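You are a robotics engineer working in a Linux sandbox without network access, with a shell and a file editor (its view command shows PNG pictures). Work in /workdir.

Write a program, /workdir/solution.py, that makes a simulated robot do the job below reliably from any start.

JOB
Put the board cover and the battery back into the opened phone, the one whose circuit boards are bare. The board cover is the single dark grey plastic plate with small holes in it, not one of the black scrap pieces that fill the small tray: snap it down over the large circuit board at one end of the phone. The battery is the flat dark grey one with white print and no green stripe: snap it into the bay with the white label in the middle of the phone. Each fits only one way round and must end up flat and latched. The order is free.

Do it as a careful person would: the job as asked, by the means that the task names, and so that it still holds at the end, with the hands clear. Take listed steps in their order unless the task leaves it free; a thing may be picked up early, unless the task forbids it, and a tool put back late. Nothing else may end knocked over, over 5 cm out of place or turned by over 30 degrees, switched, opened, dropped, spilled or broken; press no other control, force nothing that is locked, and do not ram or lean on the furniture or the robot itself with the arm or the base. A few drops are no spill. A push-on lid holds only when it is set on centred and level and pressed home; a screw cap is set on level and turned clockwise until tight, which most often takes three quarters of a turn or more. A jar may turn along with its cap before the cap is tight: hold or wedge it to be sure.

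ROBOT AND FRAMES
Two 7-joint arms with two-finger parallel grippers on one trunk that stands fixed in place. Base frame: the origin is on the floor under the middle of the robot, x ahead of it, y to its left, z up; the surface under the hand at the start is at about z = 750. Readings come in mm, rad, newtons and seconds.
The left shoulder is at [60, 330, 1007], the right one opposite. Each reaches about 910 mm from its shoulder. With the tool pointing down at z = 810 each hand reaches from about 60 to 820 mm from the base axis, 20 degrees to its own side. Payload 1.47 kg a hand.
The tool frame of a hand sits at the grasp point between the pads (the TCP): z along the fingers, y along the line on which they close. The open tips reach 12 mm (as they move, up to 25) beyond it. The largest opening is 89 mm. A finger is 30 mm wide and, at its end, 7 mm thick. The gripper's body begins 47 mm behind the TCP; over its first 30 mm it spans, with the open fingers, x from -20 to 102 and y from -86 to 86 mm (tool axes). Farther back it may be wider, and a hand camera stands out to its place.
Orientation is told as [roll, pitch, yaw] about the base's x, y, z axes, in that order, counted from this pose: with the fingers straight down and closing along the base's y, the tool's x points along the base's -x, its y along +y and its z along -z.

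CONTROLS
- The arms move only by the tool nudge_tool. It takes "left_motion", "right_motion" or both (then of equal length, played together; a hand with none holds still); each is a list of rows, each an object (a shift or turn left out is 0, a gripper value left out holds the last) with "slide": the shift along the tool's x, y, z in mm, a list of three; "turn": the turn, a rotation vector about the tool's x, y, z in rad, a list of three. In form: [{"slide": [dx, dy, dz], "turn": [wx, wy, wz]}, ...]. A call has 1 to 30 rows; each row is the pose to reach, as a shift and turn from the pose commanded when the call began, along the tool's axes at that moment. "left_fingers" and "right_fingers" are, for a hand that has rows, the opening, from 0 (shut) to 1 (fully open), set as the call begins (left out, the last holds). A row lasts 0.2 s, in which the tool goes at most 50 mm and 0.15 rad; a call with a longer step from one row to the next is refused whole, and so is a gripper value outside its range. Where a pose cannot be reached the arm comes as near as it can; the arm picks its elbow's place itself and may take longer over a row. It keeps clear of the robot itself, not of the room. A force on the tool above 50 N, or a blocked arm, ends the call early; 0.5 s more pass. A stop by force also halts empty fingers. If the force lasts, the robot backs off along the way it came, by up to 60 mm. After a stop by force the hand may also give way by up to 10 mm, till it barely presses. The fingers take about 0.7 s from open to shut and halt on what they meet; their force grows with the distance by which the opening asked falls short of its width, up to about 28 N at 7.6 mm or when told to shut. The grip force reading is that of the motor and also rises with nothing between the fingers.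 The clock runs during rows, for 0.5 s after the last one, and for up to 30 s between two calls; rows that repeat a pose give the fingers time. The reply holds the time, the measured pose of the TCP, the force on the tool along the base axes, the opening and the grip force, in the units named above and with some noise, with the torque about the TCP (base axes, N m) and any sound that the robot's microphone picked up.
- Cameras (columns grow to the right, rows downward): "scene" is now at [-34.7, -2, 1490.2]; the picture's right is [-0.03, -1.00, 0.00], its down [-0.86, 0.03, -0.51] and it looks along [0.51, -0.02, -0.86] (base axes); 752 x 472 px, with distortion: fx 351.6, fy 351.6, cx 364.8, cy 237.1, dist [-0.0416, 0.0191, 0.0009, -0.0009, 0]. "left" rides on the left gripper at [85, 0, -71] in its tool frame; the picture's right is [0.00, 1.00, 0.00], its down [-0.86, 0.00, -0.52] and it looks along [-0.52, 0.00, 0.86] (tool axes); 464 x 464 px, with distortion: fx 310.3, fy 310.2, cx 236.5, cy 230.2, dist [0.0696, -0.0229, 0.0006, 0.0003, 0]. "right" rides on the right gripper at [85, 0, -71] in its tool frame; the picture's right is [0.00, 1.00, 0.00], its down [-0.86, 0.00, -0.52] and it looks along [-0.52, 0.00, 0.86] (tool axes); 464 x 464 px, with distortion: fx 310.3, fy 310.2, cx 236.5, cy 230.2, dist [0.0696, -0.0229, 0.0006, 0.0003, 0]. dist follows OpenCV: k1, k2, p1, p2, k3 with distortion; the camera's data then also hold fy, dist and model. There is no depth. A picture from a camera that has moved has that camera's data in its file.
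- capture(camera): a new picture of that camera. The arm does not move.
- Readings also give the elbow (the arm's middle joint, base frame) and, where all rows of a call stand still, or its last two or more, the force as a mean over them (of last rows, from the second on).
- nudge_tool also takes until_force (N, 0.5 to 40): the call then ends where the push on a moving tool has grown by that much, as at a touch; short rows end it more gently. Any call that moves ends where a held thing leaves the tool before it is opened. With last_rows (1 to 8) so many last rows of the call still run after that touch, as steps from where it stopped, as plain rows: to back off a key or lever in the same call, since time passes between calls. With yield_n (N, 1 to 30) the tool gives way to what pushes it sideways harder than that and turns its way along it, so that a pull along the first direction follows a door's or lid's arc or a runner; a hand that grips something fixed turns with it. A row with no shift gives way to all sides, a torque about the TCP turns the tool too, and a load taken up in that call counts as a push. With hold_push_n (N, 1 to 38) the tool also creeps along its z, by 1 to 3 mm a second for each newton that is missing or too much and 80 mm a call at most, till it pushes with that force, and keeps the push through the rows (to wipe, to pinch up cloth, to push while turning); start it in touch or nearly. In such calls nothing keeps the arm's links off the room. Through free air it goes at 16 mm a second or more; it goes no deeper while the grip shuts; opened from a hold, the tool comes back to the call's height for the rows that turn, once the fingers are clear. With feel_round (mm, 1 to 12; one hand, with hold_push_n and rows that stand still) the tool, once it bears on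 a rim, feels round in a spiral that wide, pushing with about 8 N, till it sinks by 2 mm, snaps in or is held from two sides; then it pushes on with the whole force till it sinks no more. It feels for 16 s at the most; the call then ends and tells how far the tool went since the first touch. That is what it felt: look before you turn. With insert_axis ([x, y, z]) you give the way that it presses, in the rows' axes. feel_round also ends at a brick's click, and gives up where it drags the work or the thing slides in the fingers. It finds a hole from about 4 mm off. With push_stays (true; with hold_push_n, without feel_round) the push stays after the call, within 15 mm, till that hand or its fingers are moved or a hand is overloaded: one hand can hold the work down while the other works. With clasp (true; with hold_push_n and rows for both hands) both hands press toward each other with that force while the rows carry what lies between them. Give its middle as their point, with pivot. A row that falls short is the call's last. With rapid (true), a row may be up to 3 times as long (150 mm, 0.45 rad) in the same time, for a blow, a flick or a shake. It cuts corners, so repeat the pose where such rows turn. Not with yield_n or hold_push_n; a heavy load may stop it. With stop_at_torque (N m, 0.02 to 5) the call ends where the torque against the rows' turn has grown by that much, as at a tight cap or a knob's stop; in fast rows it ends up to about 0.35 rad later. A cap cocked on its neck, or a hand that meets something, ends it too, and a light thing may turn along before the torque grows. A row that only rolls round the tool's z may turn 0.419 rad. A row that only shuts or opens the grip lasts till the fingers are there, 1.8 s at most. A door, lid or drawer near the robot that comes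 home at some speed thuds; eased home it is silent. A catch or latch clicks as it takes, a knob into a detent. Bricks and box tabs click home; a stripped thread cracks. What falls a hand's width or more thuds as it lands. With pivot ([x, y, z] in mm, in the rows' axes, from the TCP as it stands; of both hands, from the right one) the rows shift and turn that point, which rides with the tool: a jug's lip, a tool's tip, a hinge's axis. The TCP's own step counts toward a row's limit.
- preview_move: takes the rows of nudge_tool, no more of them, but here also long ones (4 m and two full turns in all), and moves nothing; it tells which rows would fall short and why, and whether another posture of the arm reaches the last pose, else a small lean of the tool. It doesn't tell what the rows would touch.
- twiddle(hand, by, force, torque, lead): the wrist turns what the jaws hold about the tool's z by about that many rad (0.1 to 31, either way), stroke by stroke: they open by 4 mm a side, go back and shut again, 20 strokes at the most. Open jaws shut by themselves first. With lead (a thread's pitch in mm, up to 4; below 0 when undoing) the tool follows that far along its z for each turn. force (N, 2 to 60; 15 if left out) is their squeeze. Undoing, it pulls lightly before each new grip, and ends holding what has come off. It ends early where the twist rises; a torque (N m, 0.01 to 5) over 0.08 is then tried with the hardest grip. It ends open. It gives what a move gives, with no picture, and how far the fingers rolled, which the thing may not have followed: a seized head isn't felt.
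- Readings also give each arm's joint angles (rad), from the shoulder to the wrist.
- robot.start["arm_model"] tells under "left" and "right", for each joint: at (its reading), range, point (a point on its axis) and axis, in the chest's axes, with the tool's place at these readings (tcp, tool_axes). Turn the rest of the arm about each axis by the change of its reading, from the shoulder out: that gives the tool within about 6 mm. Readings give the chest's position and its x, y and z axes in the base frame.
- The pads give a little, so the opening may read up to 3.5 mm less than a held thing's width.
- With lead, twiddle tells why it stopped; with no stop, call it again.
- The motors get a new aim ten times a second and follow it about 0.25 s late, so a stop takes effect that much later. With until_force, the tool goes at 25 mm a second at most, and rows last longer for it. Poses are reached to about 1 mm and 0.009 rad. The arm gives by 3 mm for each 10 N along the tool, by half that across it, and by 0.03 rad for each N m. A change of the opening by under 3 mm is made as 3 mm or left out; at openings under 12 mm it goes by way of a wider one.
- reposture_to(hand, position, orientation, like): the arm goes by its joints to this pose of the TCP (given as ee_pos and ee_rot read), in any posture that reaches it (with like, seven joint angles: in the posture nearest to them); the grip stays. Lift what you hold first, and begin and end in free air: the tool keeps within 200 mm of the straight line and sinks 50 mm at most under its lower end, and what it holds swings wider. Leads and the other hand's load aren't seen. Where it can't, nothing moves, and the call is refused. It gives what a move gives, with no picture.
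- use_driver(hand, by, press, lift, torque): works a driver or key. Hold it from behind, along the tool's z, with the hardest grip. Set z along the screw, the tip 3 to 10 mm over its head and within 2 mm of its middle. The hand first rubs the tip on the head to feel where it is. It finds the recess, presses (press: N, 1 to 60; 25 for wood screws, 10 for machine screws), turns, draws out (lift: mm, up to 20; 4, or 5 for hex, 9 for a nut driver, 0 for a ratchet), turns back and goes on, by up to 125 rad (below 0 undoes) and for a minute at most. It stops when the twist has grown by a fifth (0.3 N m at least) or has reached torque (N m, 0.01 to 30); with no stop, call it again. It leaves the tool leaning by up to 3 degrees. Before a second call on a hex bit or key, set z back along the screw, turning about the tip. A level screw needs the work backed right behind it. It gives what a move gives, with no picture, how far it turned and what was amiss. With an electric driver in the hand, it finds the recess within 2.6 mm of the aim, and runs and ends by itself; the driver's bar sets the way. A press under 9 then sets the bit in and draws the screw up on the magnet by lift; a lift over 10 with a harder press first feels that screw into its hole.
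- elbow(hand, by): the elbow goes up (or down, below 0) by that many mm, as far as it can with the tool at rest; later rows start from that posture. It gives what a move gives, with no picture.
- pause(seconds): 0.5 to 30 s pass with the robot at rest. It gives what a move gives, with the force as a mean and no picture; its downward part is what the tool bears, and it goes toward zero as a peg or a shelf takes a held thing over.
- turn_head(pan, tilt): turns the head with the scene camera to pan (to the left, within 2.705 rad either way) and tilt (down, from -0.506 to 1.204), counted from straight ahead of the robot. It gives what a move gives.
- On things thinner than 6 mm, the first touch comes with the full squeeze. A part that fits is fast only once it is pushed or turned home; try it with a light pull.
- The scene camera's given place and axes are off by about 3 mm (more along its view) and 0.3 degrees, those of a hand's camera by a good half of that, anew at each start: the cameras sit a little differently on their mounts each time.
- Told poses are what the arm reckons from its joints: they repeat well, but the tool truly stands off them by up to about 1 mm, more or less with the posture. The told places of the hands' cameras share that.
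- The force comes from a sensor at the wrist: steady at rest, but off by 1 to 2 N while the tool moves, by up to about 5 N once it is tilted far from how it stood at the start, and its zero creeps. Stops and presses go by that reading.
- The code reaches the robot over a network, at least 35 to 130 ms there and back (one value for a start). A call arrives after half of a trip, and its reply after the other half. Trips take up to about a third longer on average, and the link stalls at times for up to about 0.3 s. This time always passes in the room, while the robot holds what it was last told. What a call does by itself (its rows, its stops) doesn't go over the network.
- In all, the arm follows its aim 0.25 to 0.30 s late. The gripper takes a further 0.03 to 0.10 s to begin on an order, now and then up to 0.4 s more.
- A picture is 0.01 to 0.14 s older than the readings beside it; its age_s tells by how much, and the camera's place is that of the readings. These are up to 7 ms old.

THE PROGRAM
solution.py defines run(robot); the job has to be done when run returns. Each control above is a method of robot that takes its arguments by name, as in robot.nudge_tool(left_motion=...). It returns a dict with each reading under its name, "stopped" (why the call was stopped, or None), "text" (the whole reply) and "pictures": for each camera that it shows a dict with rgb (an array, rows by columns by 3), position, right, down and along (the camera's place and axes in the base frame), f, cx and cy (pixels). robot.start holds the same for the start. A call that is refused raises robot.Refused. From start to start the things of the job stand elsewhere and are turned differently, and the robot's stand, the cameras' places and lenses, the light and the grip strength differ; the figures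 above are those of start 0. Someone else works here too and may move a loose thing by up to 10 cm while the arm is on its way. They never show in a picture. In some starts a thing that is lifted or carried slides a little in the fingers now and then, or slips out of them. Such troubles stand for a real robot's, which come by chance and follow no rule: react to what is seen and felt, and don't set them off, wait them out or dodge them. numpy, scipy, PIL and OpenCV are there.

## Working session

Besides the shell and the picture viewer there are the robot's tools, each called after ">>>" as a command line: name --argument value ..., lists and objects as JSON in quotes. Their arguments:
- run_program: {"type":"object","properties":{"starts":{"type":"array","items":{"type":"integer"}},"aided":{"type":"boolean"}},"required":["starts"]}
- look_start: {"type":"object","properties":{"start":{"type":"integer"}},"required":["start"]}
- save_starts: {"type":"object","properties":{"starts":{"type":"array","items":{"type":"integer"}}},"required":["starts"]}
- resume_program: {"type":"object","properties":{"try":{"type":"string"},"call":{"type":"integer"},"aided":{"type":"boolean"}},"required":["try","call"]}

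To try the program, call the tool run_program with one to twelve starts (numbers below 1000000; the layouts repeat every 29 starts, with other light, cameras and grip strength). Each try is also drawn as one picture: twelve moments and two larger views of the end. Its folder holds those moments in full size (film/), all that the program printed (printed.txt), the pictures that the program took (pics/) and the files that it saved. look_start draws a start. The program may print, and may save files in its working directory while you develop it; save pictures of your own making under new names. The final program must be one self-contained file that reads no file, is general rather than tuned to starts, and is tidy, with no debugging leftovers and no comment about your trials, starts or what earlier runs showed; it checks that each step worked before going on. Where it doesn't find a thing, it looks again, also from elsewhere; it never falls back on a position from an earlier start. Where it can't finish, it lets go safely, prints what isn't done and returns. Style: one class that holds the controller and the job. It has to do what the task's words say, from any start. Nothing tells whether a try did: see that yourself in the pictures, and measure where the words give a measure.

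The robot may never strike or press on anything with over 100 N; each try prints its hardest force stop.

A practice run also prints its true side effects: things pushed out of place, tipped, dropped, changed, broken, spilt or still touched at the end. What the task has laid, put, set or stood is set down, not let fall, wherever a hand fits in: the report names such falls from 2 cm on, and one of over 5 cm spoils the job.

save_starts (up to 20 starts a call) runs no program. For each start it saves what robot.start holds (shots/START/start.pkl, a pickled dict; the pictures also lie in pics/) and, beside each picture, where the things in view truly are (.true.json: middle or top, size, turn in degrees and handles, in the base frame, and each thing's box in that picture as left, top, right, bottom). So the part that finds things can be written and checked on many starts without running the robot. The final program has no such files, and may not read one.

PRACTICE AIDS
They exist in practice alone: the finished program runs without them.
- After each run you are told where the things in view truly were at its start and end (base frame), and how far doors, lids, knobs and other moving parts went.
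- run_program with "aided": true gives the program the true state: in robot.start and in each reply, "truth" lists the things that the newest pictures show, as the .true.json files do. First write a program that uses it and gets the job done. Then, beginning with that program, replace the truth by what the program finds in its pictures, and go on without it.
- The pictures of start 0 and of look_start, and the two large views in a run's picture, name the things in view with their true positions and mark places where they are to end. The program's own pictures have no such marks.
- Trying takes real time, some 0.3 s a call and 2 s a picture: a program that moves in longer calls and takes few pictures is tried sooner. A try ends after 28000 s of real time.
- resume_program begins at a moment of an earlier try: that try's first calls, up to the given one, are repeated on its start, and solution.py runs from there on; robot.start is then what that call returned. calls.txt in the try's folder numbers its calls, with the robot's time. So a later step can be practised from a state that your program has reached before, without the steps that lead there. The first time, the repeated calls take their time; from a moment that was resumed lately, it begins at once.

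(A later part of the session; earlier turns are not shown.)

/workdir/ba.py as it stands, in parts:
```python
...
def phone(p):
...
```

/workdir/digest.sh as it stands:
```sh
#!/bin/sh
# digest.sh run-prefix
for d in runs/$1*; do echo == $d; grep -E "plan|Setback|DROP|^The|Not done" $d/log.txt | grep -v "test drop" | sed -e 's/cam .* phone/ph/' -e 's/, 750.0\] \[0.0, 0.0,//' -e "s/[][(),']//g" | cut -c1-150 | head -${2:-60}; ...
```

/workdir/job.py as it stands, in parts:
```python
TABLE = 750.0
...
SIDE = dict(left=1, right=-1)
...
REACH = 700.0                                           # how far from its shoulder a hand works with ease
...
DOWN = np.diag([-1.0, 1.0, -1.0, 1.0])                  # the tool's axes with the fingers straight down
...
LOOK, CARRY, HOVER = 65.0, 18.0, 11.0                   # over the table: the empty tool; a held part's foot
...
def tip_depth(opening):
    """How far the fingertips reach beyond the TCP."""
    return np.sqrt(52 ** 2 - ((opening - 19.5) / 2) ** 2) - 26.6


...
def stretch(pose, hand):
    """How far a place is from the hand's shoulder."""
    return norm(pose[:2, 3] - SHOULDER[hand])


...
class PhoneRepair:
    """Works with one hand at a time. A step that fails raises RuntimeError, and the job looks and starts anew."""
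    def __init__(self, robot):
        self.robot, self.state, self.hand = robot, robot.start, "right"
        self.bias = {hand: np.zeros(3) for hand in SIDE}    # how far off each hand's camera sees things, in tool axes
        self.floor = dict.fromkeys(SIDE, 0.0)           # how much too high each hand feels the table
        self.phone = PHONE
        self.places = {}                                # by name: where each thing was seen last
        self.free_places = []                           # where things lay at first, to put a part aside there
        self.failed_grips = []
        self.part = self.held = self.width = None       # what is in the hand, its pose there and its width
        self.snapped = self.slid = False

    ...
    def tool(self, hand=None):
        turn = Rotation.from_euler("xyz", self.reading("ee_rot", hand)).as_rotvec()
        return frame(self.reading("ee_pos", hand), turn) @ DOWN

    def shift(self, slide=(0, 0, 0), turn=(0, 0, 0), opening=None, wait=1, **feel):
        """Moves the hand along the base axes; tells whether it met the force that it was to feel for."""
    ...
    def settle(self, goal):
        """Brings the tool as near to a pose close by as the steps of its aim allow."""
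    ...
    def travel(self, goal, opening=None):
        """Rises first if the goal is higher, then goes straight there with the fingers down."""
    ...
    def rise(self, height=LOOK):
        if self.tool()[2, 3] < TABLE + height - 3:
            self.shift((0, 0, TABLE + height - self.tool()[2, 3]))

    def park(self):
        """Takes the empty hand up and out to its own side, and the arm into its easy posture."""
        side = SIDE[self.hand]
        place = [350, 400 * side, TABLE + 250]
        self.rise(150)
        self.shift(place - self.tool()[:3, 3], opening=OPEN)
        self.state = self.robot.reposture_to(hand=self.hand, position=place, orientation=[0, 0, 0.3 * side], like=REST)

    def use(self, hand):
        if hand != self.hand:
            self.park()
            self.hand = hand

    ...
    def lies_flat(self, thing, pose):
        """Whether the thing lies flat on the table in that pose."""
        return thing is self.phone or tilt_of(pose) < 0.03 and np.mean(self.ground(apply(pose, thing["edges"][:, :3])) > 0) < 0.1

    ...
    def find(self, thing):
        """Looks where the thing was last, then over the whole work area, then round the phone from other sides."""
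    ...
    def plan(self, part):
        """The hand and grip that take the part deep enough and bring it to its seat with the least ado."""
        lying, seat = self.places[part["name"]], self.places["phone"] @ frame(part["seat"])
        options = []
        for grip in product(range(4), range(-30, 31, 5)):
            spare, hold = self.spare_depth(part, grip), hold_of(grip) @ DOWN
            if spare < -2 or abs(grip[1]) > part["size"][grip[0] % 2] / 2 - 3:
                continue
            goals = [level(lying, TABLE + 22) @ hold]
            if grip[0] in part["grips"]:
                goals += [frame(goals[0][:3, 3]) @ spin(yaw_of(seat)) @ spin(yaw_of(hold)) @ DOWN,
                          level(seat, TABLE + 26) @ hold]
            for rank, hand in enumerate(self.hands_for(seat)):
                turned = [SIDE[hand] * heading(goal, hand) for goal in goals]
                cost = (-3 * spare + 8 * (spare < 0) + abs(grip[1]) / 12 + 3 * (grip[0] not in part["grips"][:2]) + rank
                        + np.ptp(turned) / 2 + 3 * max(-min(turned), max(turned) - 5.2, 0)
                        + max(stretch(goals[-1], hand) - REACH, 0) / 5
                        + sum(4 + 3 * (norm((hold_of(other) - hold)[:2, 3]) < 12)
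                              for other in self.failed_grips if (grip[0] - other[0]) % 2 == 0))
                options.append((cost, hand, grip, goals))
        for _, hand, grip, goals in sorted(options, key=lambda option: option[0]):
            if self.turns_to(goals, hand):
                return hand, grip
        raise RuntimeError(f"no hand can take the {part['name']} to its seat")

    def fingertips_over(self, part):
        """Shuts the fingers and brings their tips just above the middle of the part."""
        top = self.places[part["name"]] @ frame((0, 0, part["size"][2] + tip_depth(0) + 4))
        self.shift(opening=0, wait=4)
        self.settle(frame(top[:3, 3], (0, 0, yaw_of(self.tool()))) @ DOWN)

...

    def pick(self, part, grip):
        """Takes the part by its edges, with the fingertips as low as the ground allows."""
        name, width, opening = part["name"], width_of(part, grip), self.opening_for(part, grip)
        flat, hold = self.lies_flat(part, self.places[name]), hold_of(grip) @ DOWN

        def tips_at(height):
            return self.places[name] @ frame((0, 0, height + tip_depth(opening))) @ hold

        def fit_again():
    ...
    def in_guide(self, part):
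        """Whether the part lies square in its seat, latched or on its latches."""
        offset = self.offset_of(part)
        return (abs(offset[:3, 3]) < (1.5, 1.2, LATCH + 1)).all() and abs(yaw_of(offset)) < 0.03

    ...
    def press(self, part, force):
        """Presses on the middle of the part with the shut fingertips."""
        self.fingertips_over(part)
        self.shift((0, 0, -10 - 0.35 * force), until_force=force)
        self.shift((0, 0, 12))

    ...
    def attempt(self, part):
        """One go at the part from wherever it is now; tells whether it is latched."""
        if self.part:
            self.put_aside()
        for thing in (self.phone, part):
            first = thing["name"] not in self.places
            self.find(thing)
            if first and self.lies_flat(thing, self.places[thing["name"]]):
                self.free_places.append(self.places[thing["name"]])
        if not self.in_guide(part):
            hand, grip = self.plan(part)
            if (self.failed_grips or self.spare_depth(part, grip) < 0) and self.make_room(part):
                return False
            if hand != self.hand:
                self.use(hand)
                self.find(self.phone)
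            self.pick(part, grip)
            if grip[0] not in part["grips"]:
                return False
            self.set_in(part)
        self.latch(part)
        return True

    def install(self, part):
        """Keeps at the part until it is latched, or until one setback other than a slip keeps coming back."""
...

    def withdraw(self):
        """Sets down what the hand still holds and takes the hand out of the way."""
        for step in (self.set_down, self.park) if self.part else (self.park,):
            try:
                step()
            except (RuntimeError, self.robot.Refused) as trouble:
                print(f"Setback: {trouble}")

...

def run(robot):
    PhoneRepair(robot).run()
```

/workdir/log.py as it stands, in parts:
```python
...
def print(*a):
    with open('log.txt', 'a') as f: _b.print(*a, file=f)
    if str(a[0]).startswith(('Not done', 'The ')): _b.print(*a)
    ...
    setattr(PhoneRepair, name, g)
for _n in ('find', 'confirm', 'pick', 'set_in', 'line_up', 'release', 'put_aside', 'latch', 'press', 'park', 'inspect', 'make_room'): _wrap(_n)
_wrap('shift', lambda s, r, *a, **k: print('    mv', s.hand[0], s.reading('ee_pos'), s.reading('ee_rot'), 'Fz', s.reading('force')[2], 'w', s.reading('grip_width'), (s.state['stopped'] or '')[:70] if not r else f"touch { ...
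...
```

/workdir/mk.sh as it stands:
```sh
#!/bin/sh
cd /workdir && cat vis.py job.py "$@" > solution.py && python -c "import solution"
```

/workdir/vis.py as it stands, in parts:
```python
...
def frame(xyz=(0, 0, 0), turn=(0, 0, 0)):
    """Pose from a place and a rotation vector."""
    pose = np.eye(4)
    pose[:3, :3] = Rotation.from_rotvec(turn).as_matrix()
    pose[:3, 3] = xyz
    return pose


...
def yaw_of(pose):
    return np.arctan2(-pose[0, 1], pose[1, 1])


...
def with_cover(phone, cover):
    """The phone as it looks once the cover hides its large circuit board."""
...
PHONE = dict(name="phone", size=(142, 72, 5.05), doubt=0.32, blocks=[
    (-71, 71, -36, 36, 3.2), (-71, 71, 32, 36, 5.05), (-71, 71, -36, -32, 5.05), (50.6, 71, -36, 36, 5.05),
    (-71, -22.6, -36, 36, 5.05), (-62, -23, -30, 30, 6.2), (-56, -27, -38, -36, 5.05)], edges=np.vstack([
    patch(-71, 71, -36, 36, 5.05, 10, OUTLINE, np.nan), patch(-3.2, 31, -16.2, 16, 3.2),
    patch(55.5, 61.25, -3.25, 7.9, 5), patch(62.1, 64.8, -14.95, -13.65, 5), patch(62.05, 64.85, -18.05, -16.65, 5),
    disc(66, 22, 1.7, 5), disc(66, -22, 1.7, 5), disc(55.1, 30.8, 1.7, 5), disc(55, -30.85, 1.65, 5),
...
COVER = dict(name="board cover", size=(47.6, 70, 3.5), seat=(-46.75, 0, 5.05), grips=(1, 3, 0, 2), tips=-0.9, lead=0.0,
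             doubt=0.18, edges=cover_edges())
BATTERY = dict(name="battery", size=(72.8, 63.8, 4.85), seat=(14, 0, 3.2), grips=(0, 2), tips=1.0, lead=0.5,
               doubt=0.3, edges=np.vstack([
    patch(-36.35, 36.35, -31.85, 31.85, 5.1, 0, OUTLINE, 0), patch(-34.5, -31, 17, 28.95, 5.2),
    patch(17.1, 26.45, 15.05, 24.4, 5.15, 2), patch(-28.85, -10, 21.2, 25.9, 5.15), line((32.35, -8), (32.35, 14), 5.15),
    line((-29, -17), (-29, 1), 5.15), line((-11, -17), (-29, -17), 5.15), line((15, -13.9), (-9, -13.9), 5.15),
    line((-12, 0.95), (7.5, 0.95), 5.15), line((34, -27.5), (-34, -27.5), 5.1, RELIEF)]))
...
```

>>> run_program --starts '[15,22,23,24,25,26,27,28]'

```text
start 15: the program ran to its end; ended at 151 s after 101 calls; force stops 0; side effects: none; picture: runs/024_start15/film.png
truly, at the start (base frame, mm): opened phone middle [654.0, 41.0, 753.0], turned 10.0 degrees; curved tweezers middle [671.0, -230.0, 758.0], turned 138.0 degrees; curved tweezers leg middle [680.0, -229.0, 756.0], turned to -0.0 degrees (shut 0.0, open 6.0); metal spudger middle [681.0, -180.0, 754.0], turned -158.0 degrees; charger switch middle [675.0, -399.0, 770.0], slid to 0.0 (shut 0.0, open 14.0); blue double brush middle [688.0, -153.0, 759.0], turned -63.0 degrees; old phone battery middle [540.0, -100.0, 753.0], turned 90.0 degrees; battery charger middle [714.0, -434.0, 758.0], turned -90.0 degrees; black board cover middle [540.0, 100.0, 752.0], turned 90.0 degrees; green toothbrush middle [823.0, -304.0, 758.0], turned -13.0 degrees; small speckled brush middle [836.0, -261.0, 753.0], turned 2.0 degrees; long maroon brush middle [830.0, -276.0, 755.0], turned 0.0 degrees; precision screwdriver middle [744.0, -93.0, 757.0], turned -144.0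 degrees; red screwdriver middle [856.0, -245.0, 757.0], turned 8.0 degrees; flat wooden brush middle [811.0, -166.0, 754.0], turned -7.0 degrees; broad tweezers leg middle [837.0, -232.0, 756.0], turned to -0.0 degrees (shut 0.0, open 4.0)
truly, at the end (base frame, mm): opened phone middle [658.0, 40.0, 753.0], turned 10.0 degrees; new phone battery middle [550.0, -550.0, 753.0], turned -78.0 degrees; charger switch middle [675.0, -399.0, 770.0], slid to 0.0 (shut 0.0, open 14.0); steel parts dish middle [560.0, -670.0, 771.0], turned -90.0 degrees; battery charger middle [714.0, -434.0, 758.0], turned -90.0 degrees; curved tweezers middle [671.0, -230.0, 758.0], turned 138.0 degrees; curved tweezers leg middle [680.0, -229.0, 756.0], turned to -0.0 degrees (shut 0.0, open 6.0)
truly, parts that move: curved tweezers leg turns from 0 (shut) to 6 (open) degrees: -0 at the start, -0 to -0 on the way, -0 at the end; charger switch slides from 0 (shut) to 14 (open) mm: 0 at the start, 0 to 0 on the way, 0 at the end; broad tweezers leg turns from 0 (shut) to 4 (open) degrees: -0 at the start, -0 to -0 on the way, -0 at the end; screwdriver swivel turns from 0 (shut) to 360 (open) degrees: 0 at the start, 0 to 0 on the way, 0 at the end; phone power key slides from 0 (shut) to 1 (open) mm: -0 at the start, -0 to -0 on the way, -0 at the end; long volume key slides from 0 (shut) to 1 (open) mm: -0 at the start, -0 to -0 on the way, -0 at the end; straight tweezers leg turns from 0 (shut) to 8 (open) degrees: -0 at the start, -0 to -0 on the way, -0 at the end
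The board cover is latched in the phone.
The battery is latched in the phone.

start 22: the program ran to its end; ended at 174 s after 124 calls; force stops 0; side effects: none; picture: runs/024_start22/film.png
truly, at the start (base frame, mm): opened phone middle [557.0, 13.0, 753.0], turned -171.0 degrees; old phone battery middle [540.0, -100.0, 753.0], turned 90.0 degrees; curved tweezers middle [671.0, -230.0, 758.0], turned 138.0 degrees; curved tweezers leg middle [680.0, -229.0, 756.0], turned to -0.0 degrees (shut 0.0, open 6.0); metal spudger middle [681.0, -180.0, 754.0], turned -158.0 degrees; blue double brush middle [688.0, -153.0, 759.0], turned -63.0 degrees; charger switch middle [675.0, -399.0, 770.0], slid to 0.0 (shut 0.0, open 14.0); black board cover middle [540.0, 100.0, 752.0], turned 90.0 degrees; precision screwdriver middle [744.0, -93.0, 757.0], turned -144.0 degrees; battery charger middle [714.0, -434.0, 758.0], turned -90.0 degrees; flat wooden brush middle [811.0, -166.0, 754.0], turned -7.0 degrees; green toothbrush middle [823.0, -304.0, 758.0], turned -13.0 degrees; small speckled brush middle [836.0, -261.0, 753.0], turned 2.0 degrees; long maroon brush middle [830.0, -276.0, 755.0], turned 0.0 degrees; red screwdriver middle [856.0, -245.0, 757.0], turned 8.0 degrees; broad tweezers leg middle [837.0, -232.0, 756.0], turned to -0.0 degrees (shut 0.0, open 4.0)
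truly, at the end (base frame, mm): opened phone middle [560.0, 11.0, 753.0], turned -171.0 degrees; new phone battery middle [550.0, -550.0, 753.0], turned -78.0 degrees; charger switch middle [675.0, -399.0, 770.0], slid to 0.0 (shut 0.0, open 14.0); steel parts dish middle [560.0, -670.0, 771.0], turned -90.0 degrees; battery charger middle [714.0, -434.0, 758.0], turned -90.0 degrees; curved tweezers middle [671.0, -230.0, 758.0], turned 138.0 degrees; curved tweezers leg middle [680.0, -229.0, 756.0], turned to -0.0 degrees (shut 0.0, open 6.0)
truly, parts that move: curved tweezers leg turns from 0 (shut) to 6 (open) degrees: -0 at the start, -0 to -0 on the way, -0 at the end; charger switch slides from 0 (shut) to 14 (open) mm: 0 at the start, 0 to 0 on the way, 0 at the end; broad tweezers leg turns from 0 (shut) to 4 (open) degrees: -0 at the start, -0 to -0 on the way, -0 at the end; screwdriver swivel turns from 0 (shut) to 360 (open) degrees: 0 at the start, 0 to 0 on the way, 0 at the end; phone power key slides from 0 (shut) to 1 (open) mm: -0 at the start, -0 to -0 on the way, -0 at the end; long volume key slides from 0 (shut) to 1 (open) mm: -0 at the start, -0 to -0 on the way, -0 at the end; straight tweezers leg turns from 0 (shut) to 8 (open) degrees: -0 at the start, -0 to -0 on the way, -0 at the end
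The board cover is latched in the phone.
The battery is latched in the phone.

start 23: the program ran to its end; ended at 162 s after 123 calls; force stops 0; side effects: none; picture: runs/024_start23/film.png
truly, at the start (base frame, mm): opened phone middle [591.0, -38.0, 753.0], turned 7.0 degrees; curved tweezers middle [621.0, -280.0, 758.0], turned 138.0 degrees; curved tweezers leg middle [630.0, -279.0, 756.0], turned to -0.0 degrees (shut 0.0, open 6.0); black board cover middle [490.0, 50.0, 752.0], turned 90.0 degrees; metal spudger middle [631.0, -230.0, 754.0], turned -158.0 degrees; blue double brush middle [638.0, -203.0, 759.0], turned -63.0 degrees; charger switch middle [625.0, -449.0, 770.0], slid to 0.0 (shut 0.0, open 14.0); old phone battery middle [490.0, -150.0, 753.0], turned 90.0 degrees; battery charger middle [664.0, -484.0, 758.0], turned -90.0 degrees; green toothbrush middle [773.0, -354.0, 758.0], turned -13.0 degrees; small speckled brush middle [786.0, -311.0, 753.0], turned 2.0 degrees; long maroon brush middle [780.0, -326.0, 755.0], turned 0.0 degrees; red screwdriver middle [806.0, -295.0, 757.0], turned 8.0 degrees; precision screwdriver middle [694.0, -143.0, 757.0], turned -144.0 degrees; flat wooden brush middle [761.0, -216.0, 754.0], turned -7.0 degrees; broad tweezers leg middle [787.0, -282.0, 756.0], turned to -0.0 degrees (shut 0.0, open 4.0)
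truly, at the end (base frame, mm): opened phone middle [595.0, -38.0, 753.0], turned 7.0 degrees; new phone battery middle [500.0, -600.0, 753.0], turned -78.0 degrees; charger switch middle [625.0, -449.0, 770.0], slid to 0.0 (shut 0.0, open 14.0); curved tweezers middle [621.0, -280.0, 758.0], turned 138.0 degrees; curved tweezers leg middle [630.0, -279.0, 756.0], turned to -0.0 degrees (shut 0.0, open 6.0); battery charger middle [664.0, -484.0, 758.0], turned -90.0 degrees; metal spudger middle [631.0, -230.0, 754.0], turned -158.0 degrees; blue double brush middle [638.0, -203.0, 759.0], turned -63.0 degrees; steel parts dish middle [510.0, -720.0, 771.0], turned -90.0 degrees
truly, parts that move: curved tweezers leg turns from 0 (shut) to 6 (open) degrees: -0 at the start, -0 to -0 on the way, -0 at the end; charger switch slides from 0 (shut) to 14 (open) mm: 0 at the start, 0 to 0 on the way, 0 at the end; broad tweezers leg turns from 0 (shut) to 4 (open) degrees: -0 at the start, -0 to -0 on the way, -0 at the end; long volume key slides from 0 (shut) to 1 (open) mm: -0 at the start, -0 to -0 on the way, -0 at the end; phone power key slides from 0 (shut) to 1 (open) mm: -0 at the start, -0 to -0 on the way, -0 at the end; screwdriver swivel turns from 0 (shut) to 360 (open) degrees: 0 at the start, 0 to 0 on the way, 0 at the end; straight tweezers leg turns from 0 (shut) to 8 (open) degrees: -0 at the start, -0 to -0 on the way, -0 at the end
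The board cover is latched in the phone.
The battery is latched in the phone.

start 24: the program ran to its end; ended at 147 s after 101 calls; force stops 0; side effects: none; picture: runs/024_start24/film.png
truly, at the start (base frame, mm): opened phone middle [606.0, 82.0, 753.0], turned -180.0 degrees; old phone battery middle [490.0, -50.0, 753.0], turned 90.0 degrees; curved tweezers middle [621.0, -180.0, 758.0], turned 138.0 degrees; curved tweezers leg middle [631.0, -179.0, 756.0], turned to -0.0 degrees (shut 0.0, open 6.0); metal spudger middle [631.0, -130.0, 754.0], turned -158.0 degrees; blue double brush middle [638.0, -103.0, 759.0], turned -63.0 degrees; charger switch middle [625.0, -349.0, 770.0], slid to 0.0 (shut 0.0, open 14.0); battery charger middle [664.0, -384.0, 758.0], turned -90.0 degrees; precision screwdriver middle [694.0, -43.0, 757.0], turned -144.0 degrees; black board cover middle [490.0, 150.0, 752.0], turned 90.0 degrees; flat wooden brush middle [761.0, -116.0, 754.0], turned -7.0 degrees; green toothbrush middle [773.0, -254.0, 758.0], turned -13.0 degrees; small speckled brush middle [786.0, -211.0, 753.0], turned 2.0 degrees; long maroon brush middle [781.0, -226.0, 755.0], turned 0.0 degrees; red screwdriver middle [806.0, -195.0, 757.0], turned 8.0 degrees; broad tweezers leg middle [787.0, -182.0, 756.0], turned to -0.0 degrees (shut 0.0, open 4.0)
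truly, at the end (base frame, mm): opened phone middle [608.0, 80.0, 753.0], turned -180.0 degrees; new phone battery middle [500.0, -500.0, 753.0], turned -78.0 degrees; steel parts dish middle [510.0, -620.0, 771.0], turned -90.0 degrees; charger switch middle [625.0, -349.0, 770.0], slid to 0.0 (shut 0.0, open 14.0); battery charger middle [664.0, -384.0, 758.0], turned -90.0 degrees; curved tweezers middle [621.0, -180.0, 758.0], turned 138.0 degrees; curved tweezers leg middle [630.0, -179.0, 756.0], turned to -0.0 degrees (shut 0.0, open 6.0)
truly, parts that move: curved tweezers leg turns from 0 (shut) to 6 (open) degrees: -0 at the start, -0 to -0 on the way, -0 at the end; charger switch slides from 0 (shut) to 14 (open) mm: 0 at the start, 0 to 0 on the way, 0 at the end; broad tweezers leg turns from 0 (shut) to 4 (open) degrees: -0 at the start, -0 to -0 on the way, -0 at the end; long volume key slides from 0 (shut) to 1 (open) mm: -0 at the start, -0 to -0 on the way, -0 at the end; screwdriver swivel turns from 0 (shut) to 360 (open) degrees: 0 at the start, 0 to 0 on the way, 0 at the end; phone power key slides from 0 (shut) to 1 (open) mm: -0 at the start, -0 to -0 on the way, -0 at the end; straight tweezers leg turns from 0 (shut) to 8 (open) degrees: -0 at the start, -0 to -0 on the way, -0 at the end
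The board cover is latched in the phone.
The battery is latched in the phone.

start 25: the program ran to its end; ended at 145 s after 102 calls; force stops 0; side effects: none; picture: runs/024_start25/film.png
truly, at the start (base frame, mm): opened phone middle [534.0, -14.0, 753.0], turned 3.0 degrees; curved tweezers middle [621.0, -230.0, 758.0], turned 138.0 degrees; curved tweezers leg middle [630.0, -229.0, 756.0], turned to -0.0 degrees (shut 0.0, open 6.0); charger switch middle [625.0, -399.0, 770.0], slid to 0.0 (shut 0.0, open 14.0); metal spudger middle [631.0, -180.0, 754.0], turned -158.0 degrees; blue double brush middle [638.0, -153.0, 759.0], turned -63.0 degrees; battery charger middle [664.0, -434.0, 758.0], turned -90.0 degrees; green toothbrush middle [773.0, -304.0, 758.0], turned -13.0 degrees; black board cover middle [490.0, 100.0, 752.0], turned 90.0 degrees; old phone battery middle [490.0, -100.0, 753.0], turned 90.0 degrees; small speckled brush middle [786.0, -261.0, 753.0], turned 2.0 degrees; long maroon brush middle [780.0, -276.0, 755.0], turned 0.0 degrees; red screwdriver middle [806.0, -245.0, 757.0], turned 8.0 degrees; broad tweezers leg middle [787.0, -232.0, 756.0], turned to -0.0 degrees (shut 0.0, open 4.0); broad tweezers middle [782.0, -234.0, 752.0], turned -159.0 degrees; flat wooden brush middle [761.0, -166.0, 754.0], turned -7.0 degrees
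truly, at the end (base frame, mm): opened phone middle [538.0, -15.0, 753.0], turned 2.0 degrees; new phone battery middle [500.0, -550.0, 753.0], turned -78.0 degrees; charger switch middle [625.0, -399.0, 770.0], slid to 0.0 (shut 0.0, open 14.0); steel parts dish middle [510.0, -670.0, 771.0], turned -90.0 degrees; battery charger middle [664.0, -434.0, 758.0], turned -90.0 degrees; curved tweezers middle [621.0, -230.0, 758.0], turned 138.0 degrees; curved tweezers leg middle [630.0, -229.0, 756.0], turned to -0.0 degrees (shut 0.0, open 6.0); metal spudger middle [631.0, -180.0, 754.0], turned -158.0 degrees; blue double brush middle [638.0, -153.0, 759.0], turned -63.0 degrees; long volume key middle [492.0, -54.0, 754.0], slid to -0.0 (shut 0.0, open 1.0)
truly, parts that move: curved tweezers leg turns from 0 (shut) to 6 (open) degrees: -0 at the start, -0 to -0 on the way, -0 at the end; charger switch slides from 0 (shut) to 14 (open) mm: 0 at the start, 0 to 0 on the way, 0 at the end; broad tweezers leg turns from 0 (shut) to 4 (open) degrees: -0 at the start, -0 to -0 on the way, -0 at the end; screwdriver swivel turns from 0 (shut) to 360 (open) degrees: 0 at the start, 0 to 0 on the way, 0 at the end; long volume key slides from 0 (shut) to 1 (open) mm: -0 at the start, -0 to -0 on the way, -0 at the end; phone power key slides from 0 (shut) to 1 (open) mm: -0 at the start, -0 to -0 on the way, -0 at the end; straight tweezers leg turns from 0 (shut) to 8 (open) degrees: -0 at the start, -0 to -0 on the way, -0 at the end
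The board cover is latched in the phone.
The battery is latched in the phone.

start 26: the program ran to its end; ended at 975 s after 803 calls; force stops 0; side effects: none; picture: runs/024_start26/film.png
truly, at the start (base frame, mm): opened phone middle [643.0, 20.0, 753.0], turned -11.0 degrees; black board cover middle [540.0, 100.0, 752.0], turned 90.0 degrees; old phone battery middle [540.0, -100.0, 753.0], turned 90.0 degrees; long volume key middle [590.0, -8.0, 754.0], slid to -0.0 (shut 0.0, open 1.0); metal spudger middle [681.0, -180.0, 754.0], turned -158.0 degrees; curved tweezers middle [671.0, -230.0, 758.0], turned 138.0 degrees; curved tweezers leg middle [680.0, -229.0, 756.0], turned to -0.0 degrees (shut 0.0, open 6.0); blue double brush middle [688.0, -153.0, 759.0], turned -63.0 degrees; white back cover middle [768.0, 96.0, 754.0], turned 136.0 degrees
truly, at the end (base frame, mm): opened phone middle [691.0, -8.0, 753.0], turned -10.0 degrees; new phone battery middle [550.0, -550.0, 753.0], turned -78.0 degrees; charger switch middle [675.0, -399.0, 770.0], slid to 0.0 (shut 0.0, open 14.0); steel parts dish middle [560.0, -670.0, 771.0], turned -90.0 degrees; old phone battery middle [539.0, 100.0, 753.0], turned 90.0 degrees; battery charger middle [714.0, -434.0, 758.0], turned -90.0 degrees; curved tweezers middle [671.0, -230.0, 758.0], turned 138.0 degrees; curved tweezers leg middle [680.0, -229.0, 756.0], turned to -0.0 degrees (shut 0.0, open 6.0)
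truly, parts that move: long volume key slides from 0 (shut) to 1 (open) mm: -0 at the start, -0 to -0 on the way, -0 at the end; curved tweezers leg turns from 0 (shut) to 6 (open) degrees: -0 at the start, -0 to -0 on the way, -0 at the end; screwdriver swivel turns from 0 (shut) to 360 (open) degrees: 0 at the start, 0 to 0 on the way, 0 at the end; phone power key slides from 0 (shut) to 1 (open) mm: -0 at the start, -0 to -0 on the way, -0 at the end; straight tweezers leg turns from 0 (shut) to 8 (open) degrees: -0 at the start, -0 to -0 on the way, -0 at the end; broad tweezers leg turns from 0 (shut) to 4 (open) degrees: -0 at the start, -0 to -0 on the way, -0 at the end; charger switch slides from 0 (shut) to 14 (open) mm: 0 at the start, 0 to 0 on the way, 0 at the end
The board cover is latched in the phone.
Not done: the battery is not latched in the phone.

start 27: the program ran to its end; ended at 201 s after 149 calls; force stops 0; side effects: none; picture: runs/024_start27/film.png
truly, at the start (base frame, mm): opened phone middle [596.0, 42.0, 753.0], turned -94.0 degrees; metal spudger middle [631.0, -180.0, 754.0], turned -158.0 degrees; old phone battery middle [490.0, -100.0, 753.0], turned 90.0 degrees; curved tweezers leg middle [630.0, -229.0, 756.0], turned to -0.0 degrees (shut 0.0, open 6.0); curved tweezers middle [621.0, -230.0, 758.0], turned 138.0 degrees; blue double brush middle [638.0, -153.0, 759.0], turned -63.0 degrees; precision screwdriver middle [694.0, -93.0, 757.0], turned -144.0 degrees; charger switch middle [625.0, -399.0, 770.0], slid to 0.0 (shut 0.0, open 14.0); flat wooden brush middle [761.0, -166.0, 754.0], turned -7.0 degrees; black board cover middle [490.0, 100.0, 752.0], turned 90.0 degrees; big yellow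 screwdriver middle [820.0, -147.0, 758.0], turned -6.0 degrees; screwdriver swivel middle [750.0, -52.0, 758.0], turned to 0.0 degrees (shut 0.0, open 360.0); small speckled brush middle [786.0, -261.0, 753.0], turned 2.0 degrees; red screwdriver middle [806.0, -245.0, 757.0], turned 8.0 degrees; broad tweezers leg middle [787.0, -232.0, 756.0], turned to -0.0 degrees (shut 0.0, open 4.0); straight tweezers leg middle [793.0, -191.0, 756.0], turned to -0.0 degrees (shut 0.0, open 8.0)
truly, at the end (base frame, mm): opened phone middle [597.0, 41.0, 753.0], turned -95.0 degrees; new phone battery middle [500.0, -550.0, 753.0], turned -78.0 degrees; charger switch middle [625.0, -399.0, 770.0], slid to 0.0 (shut 0.0, open 14.0); steel parts dish middle [510.0, -670.0, 771.0], turned -90.0 degrees; battery charger middle [664.0, -434.0, 758.0], turned -90.0 degrees; curved tweezers middle [621.0, -230.0, 758.0], turned 138.0 degrees; curved tweezers leg middle [630.0, -229.0, 756.0], turned to -0.0 degrees (shut 0.0, open 6.0); metal spudger middle [631.0, -180.0, 754.0], turned -158.0 degrees; blue double brush middle [638.0, -153.0, 759.0], turned -63.0 degrees
truly, parts that move: curved tweezers leg turns from 0 (shut) to 6 (open) degrees: -0 at the start, -0 to -0 on the way, -0 at the end; charger switch slides from 0 (shut) to 14 (open) mm: 0 at the start, 0 to 0 on the way, 0 at the end; screwdriver swivel turns from 0 (shut) to 360 (open) degrees: 0 at the start, 0 to 0 on the way, 0 at the end; broad tweezers leg turns from 0 (shut) to 4 (open) degrees: -0 at the start, -0 to -0 on the way, -0 at the end; straight tweezers leg turns from 0 (shut) to 8 (open) degrees: -0 at the start, -0 to -0 on the way, -0 at the end; long volume key slides from 0 (shut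) to 1 (open) mm: -0 at the start, -0 to -0 on the way, -0 at the end; phone power key slides from 0 (shut) to 1 (open) mm: -0 at the start, -0 to -0 on the way, -0 at the end
The board cover is latched in the phone.
The battery is latched in the phone.

start 28: the program ran to its end; ended at 159 s after 104 calls; force stops 0; side effects: none; picture: runs/024_start28/film.png
truly, at the start (base frame, mm): opened phone middle [618.0, -17.0, 753.0], turned 91.0 degrees; black board cover middle [540.0, 50.0, 752.0], turned 90.0 degrees; old phone battery middle [540.0, -150.0, 753.0], turned 90.0 degrees; metal spudger middle [681.0, -230.0, 754.0], turned -158.0 degrees; white back cover middle [768.0, 46.0, 754.0], turned 136.0 degrees; blue double brush middle [688.0, -203.0, 759.0], turned -63.0 degrees; curved tweezers middle [671.0, -280.0, 758.0], turned 138.0 degrees; curved tweezers leg middle [680.0, -279.0, 756.0], turned to -0.0 degrees (shut 0.0, open 6.0); speaker module middle [800.0, 280.0, 752.0], turned -90.0 degrees; precision screwdriver middle [744.0, -143.0, 757.0], turned -144.0 degrees; charger switch middle [675.0, -449.0, 770.0], slid to 0.0 (shut 0.0, open 14.0); screwdriver swivel middle [800.0, -102.0, 758.0], turned to 0.0 degrees (shut 0.0, open 360.0)
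truly, at the end (base frame, mm): opened phone middle [621.0, -18.0, 753.0], turned 91.0 degrees; new phone battery middle [550.0, -600.0, 753.0], turned -78.0 degrees; charger switch middle [675.0, -449.0, 770.0], slid to 0.0 (shut 0.0, open 14.0); curved tweezers middle [671.0, -280.0, 758.0], turned 138.0 degrees; curved tweezers leg middle [680.0, -279.0, 756.0], turned to -0.0 degrees (shut 0.0, open 6.0); metal spudger middle [681.0, -230.0, 754.0], turned -158.0 degrees; battery charger middle [714.0, -484.0, 758.0], turned -90.0 degrees
truly, parts that move: curved tweezers leg turns from 0 (shut) to 6 (open) degrees: -0 at the start, -0 to -0 on the way, -0 at the end; charger switch slides from 0 (shut) to 14 (open) mm: 0 at the start, 0 to 0 on the way, 0 at the end; screwdriver swivel turns from 0 (shut) to 360 (open) degrees: 0 at the start, 0 to 0 on the way, 0 at the end; phone power key slides from 0 (shut) to 1 (open) mm: -0 at the start, -0 to -0 on the way, -0 at the end; long volume key slides from 0 (shut) to 1 (open) mm: -0 at the start, -0 to -0 on the way, -0 at the end; straight tweezers leg turns from 0 (shut) to 8 (open) degrees: -0 at the start, -0 to -0 on the way, -0 at the end; broad tweezers leg turns from 0 (shut) to 4 (open) degrees: -0 at the start, -0 to -0 on the way, -0 at the end
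The board cover is latched in the phone.
The battery is latched in the phone.
```

```bash
cd /workdir; ./digest.sh 024 24 | grep -v "^The"; grep -n -E "Setback" runs/024_start26/log.txt | cut -d: -f3- | sort | uniq -c
```

```text
== runs/024_start15
  plan left 1 0 tips -inf offset -55.31 78.34 -5.05 0.0 0.0 79.58 ph 653.9 40.26 10.29
  plan left 2 0 tips -inf offset -152.06 -117.36 -3.2 0.0 0.0 79.58 ph 654.84 40.34 10.34
== runs/024_start22
  plan left 1 0 tips -inf offset 50.31 -88.15 -5.05 0.0 0.0 -98.83 ph 557.81 13.49 -171.21
  plan left 0 0 tips -inf offset 20.09 107.03 -3.2 0.0 0.0 -98.73 ph 558.41 9.97 -171.27
Setback: the battery slipped out of the fingers
  plan left 0 0 tips -1.4 offset 2.07 20.54 1.35 -0.13 -0.19 -0.12 ph 556.91 11.47 -171.19
== runs/024_start23
  plan left 1 0 tips -inf offset -43.09 99.07 -5.05 0.0 0.0 83.14 ph 591.5 -37.06 6.72
  plan right 2 0 tips -inf offset -129.21 -98.8 -3.2 0.0 0.0 83.41 ph 592.44 -39.21 6.66
Setback: the battery slipped out of the fingers
  plan right 2 0 tips -inf offset -106.18 -80.02 -3.2 0.0 0.0 -0.73 ph 590.75 -39.65 6.79
== runs/024_start24
  plan left 1 0 tips -inf offset 162.55 -68.09 -5.05 0.0 0.0 -90.07 ph 607.89 82.55 -179.78
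  plan left 0 0 tips -inf offset 100.44 130.11 -3.2 0.0 0.0 -89.58 ph 606.72 79.89 179.74
== runs/024_start25
  plan left 1 0 tips -inf offset 7.76 115.48 -5.05 0.0 0.0 87.39 ph 534.91 -14.15 2.63
  plan left 2 0 tips -inf offset -62.64 -84.44 -3.2 0.0 0.0 87.4 ph 535.24 -12.96 2.68
== runs/024_start26
  plan left 1 0 tips -inf offset -119.57 80.31 -5.05 0.0 0.0 99.7 ph 688.33 -6.81 -9.74
  plan left 1 0 tips -inf offset -148.6 -115.36 -3.2 0.0 0.0 99.84 ph 690.68 -8.85 -9.79
Setback: the battery slipped out of the fingers
  plan left 1 0 tips -inf offset -154.93 -76.69 -3.2 0.0 0.0 99.76 ph 691.97 -7.2 -9.74
  plan left 1 0 tips -inf offset -183.86 80.61 -3.2 0.0 0.0 99.49 ph 692.07 -7.17 -9.76
  plan left 1 0 tips -inf offset -183.82 79.75 -3.2 0.0 0.0 99.69 ph 692.13 -6.96 -9.77
  plan left 1 0 tips -inf offset -184.14 80.72 -3.2 0.0 0.0 99.45 ph 691.87 -7.23 -9.76
  plan left 1 0 tips -inf offset -183.15 80.54 -3.2 0.0 0.0 99.57 ph 692.01 -7.38 -9.76
  plan left 1 0 tips -inf offset -184.18 79.88 -3.2 0.0 0.0 99.73 ph 692.08 -7.16 -9.76
  plan left 1 0 tips -inf offset -183.63 80.0 -3.2 0.0 0.0 99.74 ph 692.09 -6.98 -9.76
  plan left 1 0 tips -inf offset -184.16 80.15 -3.2 0.0 0.0 99.71 ph 692.12 -7.25 -9.74
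  plan left 1 0 tips -inf offset -183.85 79.43 -3.2 0.0 0.0 99.74 ph 691.96 -7.24 -9.76
  plan left 1 0 tips -inf offset -184.28 79.65 -3.2 0.0 0.0 99.69 ph 692.03 -7.47 -9.77
  plan left 1 0 tips -inf offset -183.51 80.5 -3.2 0.0 0.0 99.74 ph 692.05 -7.26 -9.75
Setback: the battery slipped out of the fingers
  plan left 1 0 tips -inf offset -183.5 82.46 -3.2 0.0 0.0 98.62 ph 692.01 -7.78 -9.76
  plan left 1 0 tips -inf offset -183.59 79.94 -3.2 0.0 0.0 99.48 ph 692.15 -7.35 -9.76
  plan left 1 0 tips -inf offset -183.28 80.14 -3.2 0.0 0.0 99.51 ph 692.15 -7.15 -9.76
  plan left 1 0 tips -inf offset -184.08 80.54 -3.2 0.0 0.0 99.51 ph 692.13 -7.6 -9.76
  plan left 1 0 tips -inf offset -183.69 79.99 -3.2 0.0 0.0 99.57 ph 692.22 -7.37 -9.74
  plan left 1 0 tips -inf offset -183.91 80.77 -3.2 0.0 0.0 100.18 ph 692.01 -7.38 -9.77
  plan left 1 0 tips -inf offset -184.04 79.91 -3.2 0.0 0.0 99.93 ph 692.13 -7.44 -9.78
  plan left 1 0 tips -inf offset -183.7 79.55 -3.2 0.0 0.0 99.61 ph 691.88 -6.87 -9.77
== runs/024_start27
  plan left 3 0 tips -inf offset -2.59 -110.0 -5.05 0.0 0.0 -175.85 ph 597.56 40.6 -94.44
Setback: the board cover slipped out of the fingers
  plan left 3 0 tips -inf offset 5.7 -109.23 -5.05 0.0 0.0 -31.41 ph 594.17 42.8 -94.41
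  plan left 0 0 tips -inf offset 135.88 -91.36 -3.2 0.0 0.0 -175.8 ph 594.2 42.15 -94.43
Setback: the battery slipped out of the fingers
  plan left 0 0 tips -inf offset 91.38 -70.27 -3.2 0.0 0.0 -2.7 ph 595.59 40.1 -94.55
== runs/024_start28
  plan left 1 0 tips -inf offset 115.16 76.6 -5.05 0.0 0.0 -1.53 ph 619.33 -17.07 91.22
  plan right 0 0 tips -inf offset -144.48 82.48 -3.2 0.0 0.0 -1.42 ph 618.54 -18.44 91.28
      4  the battery slipped out of the fingers
```

```bash
cd /workdir && cat > /tmp/e.py <<'E'
s=open('job.py').read()
def rep(a,b,n=1):
    global s
    assert s.count(a)==n,(a,s.count(a))
    s=s.replace(a,b)
a=s.index('    def fingertips_over(self'); b=s.index('    def pick(self')
s=s[:a]+'''    def fingertips_over(self, thing, spot=(0, 0)):
        """Shuts the fingers and brings their tips just above a spot on the thing."""
        top = self.places[thing["name"]] @ frame((*spot, thing["size"][2] + tip_depth(0) + 6))
        self.shift(opening=0, wait=4)
        self.settle(frame(top[:3, 3], (0, 0, yaw_of(self.tool()))) @ DOWN)

    def drag(self, thing, way, spot=(0, 0)):
        """Slides a thing along under the fingertips."""
        self.fingertips_over(thing, spot)
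        if not self.shift((0, 0, -12), until_force=3):
            raise RuntimeError(f"the fingertips do not meet the {thing['name']}")
        self.shift(way, hold_push_n=3)
        self.rise()

    def make_room(self, part):
        """Slides a part that has sunk into the bay to its middle, so that a finger fits in at either end.

        Tells whether there was any call for it.
        """
        offset = inv(self.places["phone"] @ frame(BATTERY["seat"])) @ self.places[part["name"]]
        if self.slid or not 2 < abs(offset[0, 3]) < 22 or self.lies_flat(part, self.places[part["name"]]):
            return False
        self.slid, self.failed_grips = True, []
        self.drag(part, -offset[0, 3] * self.places["phone"][:3, 0])
        return True

    def draw_phone(self, by):
        """Slides the phone toward the robot (away from it, below 0), by the spot nearest its middle that is in reach."""
        self.find(self.phone)
        ends = [frame((-way, 0, 0)) @ self.places["phone"] for way in (0, by)]
        self.use(min(SIDE, key=lambda hand: stretch(ends[0], hand)))
        spot = min(product((0, -25, 25, -50, 50), (0, -18, 18)),
                   key=lambda spot: max(REACH, *(stretch(end @ frame((*spot, 0)), self.hand) for end in ends)))
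        self.travel(frame((*(ends[0] @ frame((*spot, 0)))[:2, 3], TABLE + LOOK), (0, 0, yaw_of(self.tool()))) @ DOWN)
        self.drag(self.phone, np.array([-by, 0, 0]), spot)
        self.drawn += by

    def beyond_reach(self, part):
        """How much too far away the part's seat is for the best hand to serve both the part and its seat."""
        lying, seat = self.places[part["name"]], self.places["phone"] @ frame(part["seat"])
        return stretch(seat, min(SIDE, key=lambda hand: stretch(seat, hand) + 9 * max(stretch(lying, hand) - REACH - 15, 0))) - REACH

'''+s[b:]
rep("self.shift((0, 0, -10 - 0.35 * force), until_force=force)\n        self.shift((0, 0, 12))","self.shift((0, 0, -12 - 0.35 * force), until_force=force)\n        self.shift((0, 0, 12))")
rep('''        if not self.in_guide(part):
            hand, grip = self.plan(part)
''','''        if self.beyond_reach(part) > 12 and self.drawn < 120:
            self.draw_phone(1.3 * self.beyond_reach(part))
            return False
        if not self.in_guide(part):
            hand, grip = self.plan(part)
''')
rep('''3 * (grip[0] not in part["grips"][:2]) + rank
''','''3 * (grip[0] not in part["grips"][:2]) + rank
                        + 5 * (grip[0] not in part["grips"])
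''')
rep('''        self.failed_grips = []
        self.part''','''        self.failed_grips = []
        self.drawn = 0.0                                # how far the phone was drawn toward the robot
        self.part''')
a=s.index('    def withdraw(self'); b=s.index('def run(robot)')
s=s[:a]+'''    @staticmethod
    def report(trouble):
        print(f"Setback: {trouble}")

    def regardless(self, step, *arguments):
        """Runs a step whose failure must not hold up what follows."""
        try:
            step(*arguments)
        except (RuntimeError, self.robot.Refused) as trouble:
            print(f"Setback: {trouble}")

    def run(self):
        self.regardless(self.park)
        self.hand = "left"
        for part in (COVER, BATTERY):
            if self.install(part):
                print(f"The {part['name']} is latched in the phone.")
                del self.places[part["name"]]
                if part is COVER:
                    self.phone = with_cover(PHONE, COVER)
            else:
                print(f"Not done: the {part['name']} is not latched in the phone.")
                if self.part:
                    self.regardless(self.set_down)
        if self.drawn > 35:
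            self.regardless(self.draw_phone, 20 - self.drawn)
        self.regardless(self.park)


'''.replace('''    @staticmethod
    def report(trouble):
        print(f"Setback: {trouble}")

''','')+s[b:]
open('job.py','w').write(s)
l=open('log.py').read()
l=l.replace("'make_room')","'make_room', 'draw_phone')")
open('log.py','w').write(l)
E
python < /tmp/e.py
cat > far.py <<'E'


# ---- practice only: push the phone far out first ----
def run(robot):
    s = PhoneRepair(robot)
    s.park(); s.hand = 'left'
    s.find(s.phone)
    if s.places['phone'][0, 3] < 680:
        s.draw_phone(s.places['phone'][0, 3] - 750)
    s.find(s.phone); print('The phone is at', s.places['phone'][:3, 3], yaw_of(s.places['phone']))
    s.park()
    t = PhoneRepair(robot); t.state = s.state
    t.run()
E
./mk.sh log.py far.py
```

```text
(no output)
```

>>> run_program --starts '[26,10,21]'

```text
start 26: the program ran to its end; ended at 315 s after 230 calls; force stops 0; side effects: none; picture: runs/025_start26/film.png
truly, at the start (base frame, mm): opened phone middle [643.0, 20.0, 753.0], turned -11.0 degrees; black board cover middle [540.0, 100.0, 752.0], turned 90.0 degrees; old phone battery middle [540.0, -100.0, 753.0], turned 90.0 degrees; long volume key middle [590.0, -8.0, 754.0], slid to -0.0 (shut 0.0, open 1.0); metal spudger middle [681.0, -180.0, 754.0], turned -158.0 degrees; curved tweezers middle [671.0, -230.0, 758.0], turned 138.0 degrees; curved tweezers leg middle [680.0, -229.0, 756.0], turned to -0.0 degrees (shut 0.0, open 6.0); blue double brush middle [688.0, -153.0, 759.0], turned -63.0 degrees; white back cover middle [768.0, 96.0, 754.0], turned 136.0 degrees
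truly, at the end (base frame, mm): opened phone middle [722.0, 17.0, 753.0], turned -13.0 degrees; new phone battery middle [550.0, -550.0, 753.0], turned -78.0 degrees; charger switch middle [675.0, -399.0, 770.0], slid to 0.0 (shut 0.0, open 14.0); steel parts dish middle [560.0, -670.0, 771.0], turned -90.0 degrees; battery charger middle [714.0, -434.0, 758.0], turned -90.0 degrees; curved tweezers middle [671.0, -230.0, 758.0], turned 138.0 degrees; curved tweezers leg middle [680.0, -229.0, 756.0], turned to -0.0 degrees (shut 0.0, open 6.0)
truly, parts that move: long volume key slides from 0 (shut) to 1 (open) mm: -0 at the start, -0 to -0 on the way, -0 at the end; curved tweezers leg turns from 0 (shut) to 6 (open) degrees: -0 at the start, -0 to -0 on the way, -0 at the end; screwdriver swivel turns from 0 (shut) to 360 (open) degrees: 0 at the start, 0 to 0 on the way, 0 at the end; phone power key slides from 0 (shut) to 1 (open) mm: -0 at the start, -0 to -0 on the way, -0 at the end; straight tweezers leg turns from 0 (shut) to 8 (open) degrees: -0 at the start, -0 to -0 on the way, -0 at the end; broad tweezers leg turns from 0 (shut) to 4 (open) degrees: -0 at the start, -0 to -0 on the way, -0 at the end; charger switch slides from 0 (shut) to 14 (open) mm: 0 at the start, 0 to 0 on the way, 0 at the end
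The phone is at [739.26852432  19.79658825 750.        ] -0.21472627965951563
The board cover is latched in the phone.
The battery is latched in the phone.

start 10: the program ran to its end; ended at 256 s after 183 calls; force stops 0; side effects: phone was pushed out of place; picture: runs/025_start10/film.png
truly, at the start (base frame, mm): opened phone middle [589.0, -6.0, 753.0], turned 172.0 degrees; curved tweezers middle [671.0, -230.0, 758.0], turned 138.0 degrees; curved tweezers leg middle [680.0, -229.0, 756.0], turned to -0.0 degrees (shut 0.0, open 6.0); charger switch middle [675.0, -399.0, 770.0], slid to 0.0 (shut 0.0, open 14.0); metal spudger middle [681.0, -180.0, 754.0], turned -158.0 degrees; blue double brush middle [688.0, -153.0, 759.0], turned -63.0 degrees; black board cover middle [540.0, 100.0, 752.0], turned 90.0 degrees; old phone battery middle [540.0, -100.0, 753.0], turned 90.0 degrees; battery charger middle [714.0, -434.0, 758.0], turned -90.0 degrees; green toothbrush middle [823.0, -304.0, 758.0], turned -13.0 degrees; small speckled brush middle [836.0, -261.0, 753.0], turned 2.0 degrees; long maroon brush middle [830.0, -276.0, 755.0], turned 0.0 degrees; red screwdriver middle [856.0, -245.0, 757.0], turned 8.0 degrees; precision screwdriver middle [744.0, -93.0, 757.0], turned -144.0 degrees; broad tweezers leg middle [837.0, -232.0, 756.0], turned to -0.0 degrees (shut 0.0, open 4.0); flat wooden brush middle [811.0, -166.0, 754.0], turned -7.0 degrees
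truly, at the end (base frame, mm): opened phone middle [665.0, -2.0, 753.0], turned 173.0 degrees; new phone battery middle [550.0, -550.0, 753.0], turned -78.0 degrees; charger switch middle [675.0, -399.0, 770.0], slid to 0.0 (shut 0.0, open 14.0); steel parts dish middle [560.0, -670.0, 771.0], turned -90.0 degrees; battery charger middle [714.0, -434.0, 758.0], turned -90.0 degrees; curved tweezers middle [671.0, -230.0, 758.0], turned 138.0 degrees; curved tweezers leg middle [680.0, -229.0, 756.0], turned to -0.0 degrees (shut 0.0, open 6.0)
truly, parts that move: curved tweezers leg turns from 0 (shut) to 6 (open) degrees: -0 at the start, -0 to -0 on the way, -0 at the end; charger switch slides from 0 (shut) to 14 (open) mm: 0 at the start, 0 to 0 on the way, 0 at the end; broad tweezers leg turns from 0 (shut) to 4 (open) degrees: -0 at the start, -0 to -0 on the way, -0 at the end; screwdriver swivel turns from 0 (shut) to 360 (open) degrees: 0 at the start, 0 to 0 on the way, 0 at the end; straight tweezers leg turns from 0 (shut) to 8 (open) degrees: -0 at the start, -0 to -0 on the way, -0 at the end; phone power key slides from 0 (shut) to 1 (open) mm: -0 at the start, -0 to -0 on the way, -0 at the end; long volume key slides from 0 (shut) to 1 (open) mm: -0 at the start, -0 to -0 on the way, -0 at the end
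The phone is at [697.26527806  -8.11280676 750.        ] 3.0210626072089255
The board cover is latched in the phone.
The battery is latched in the phone.

start 21: the program ran to its end; ended at 275 s after 214 calls; force stops 0; side effects: back cover was pushed out of place; phone was pushed out of place; picture: runs/025_start21/film.png
truly, at the start (base frame, mm): opened phone middle [587.0, 12.0, 753.0], turned -169.0 degrees; curved tweezers middle [671.0, -230.0, 758.0], turned 138.0 degrees; curved tweezers leg middle [680.0, -229.0, 756.0], turned to -0.0 degrees (shut 0.0, open 6.0); metal spudger middle [681.0, -180.0, 754.0], turned -158.0 degrees; blue double brush middle [688.0, -153.0, 759.0], turned -63.0 degrees; charger switch middle [675.0, -399.0, 770.0], slid to 0.0 (shut 0.0, open 14.0); old phone battery middle [540.0, -100.0, 753.0], turned 90.0 degrees; black board cover middle [540.0, 100.0, 752.0], turned 90.0 degrees; precision screwdriver middle [744.0, -93.0, 757.0], turned -144.0 degrees; battery charger middle [714.0, -434.0, 758.0], turned -90.0 degrees; green toothbrush middle [823.0, -304.0, 758.0], turned -13.0 degrees; flat wooden brush middle [811.0, -166.0, 754.0], turned -7.0 degrees; small speckled brush middle [836.0, -261.0, 753.0], turned 2.0 degrees; red screwdriver middle [856.0, -245.0, 757.0], turned 8.0 degrees; long maroon brush middle [830.0, -276.0, 755.0], turned 0.0 degrees; broad tweezers leg middle [837.0, -232.0, 756.0], turned to -0.0 degrees (shut 0.0, open 4.0)
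truly, at the end (base frame, mm): opened phone middle [761.0, 41.0, 753.0], turned -171.0 degrees; new phone battery middle [550.0, -550.0, 753.0], turned -78.0 degrees; charger switch middle [675.0, -399.0, 770.0], slid to 0.0 (shut 0.0, open 14.0); steel parts dish middle [560.0, -670.0, 771.0], turned -90.0 degrees; battery charger middle [714.0, -434.0, 758.0], turned -90.0 degrees; curved tweezers middle [671.0, -230.0, 758.0], turned 138.0 degrees; curved tweezers leg middle [680.0, -229.0, 756.0], turned to -0.0 degrees (shut 0.0, open 6.0)
truly, parts that move: curved tweezers leg turns from 0 (shut) to 6 (open) degrees: -0 at the start, -0 to -0 on the way, -0 at the end; charger switch slides from 0 (shut) to 14 (open) mm: 0 at the start, 0 to 0 on the way, 0 at the end; broad tweezers leg turns from 0 (shut) to 4 (open) degrees: -0 at the start, -0 to -0 on the way, -0 at the end; long volume key slides from 0 (shut) to 1 (open) mm: -0 at the start, -0 to -0 on the way, -0 at the end; screwdriver swivel turns from 0 (shut) to 360 (open) degrees: 0 at the start, 0 to 0 on the way, 0 at the end; phone power key slides from 0 (shut) to 1 (open) mm: -0 at the start, -0 to -0 on the way, -0 at the end; straight tweezers leg turns from 0 (shut) to 8 (open) degrees: -0 at the start, -0 to -0 on the way, -0 at the end
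The phone is at [745.17517829  11.02192255 750.        ] -2.9683816531721208
The board cover is latched in the phone.
The battery is latched in the phone.
```

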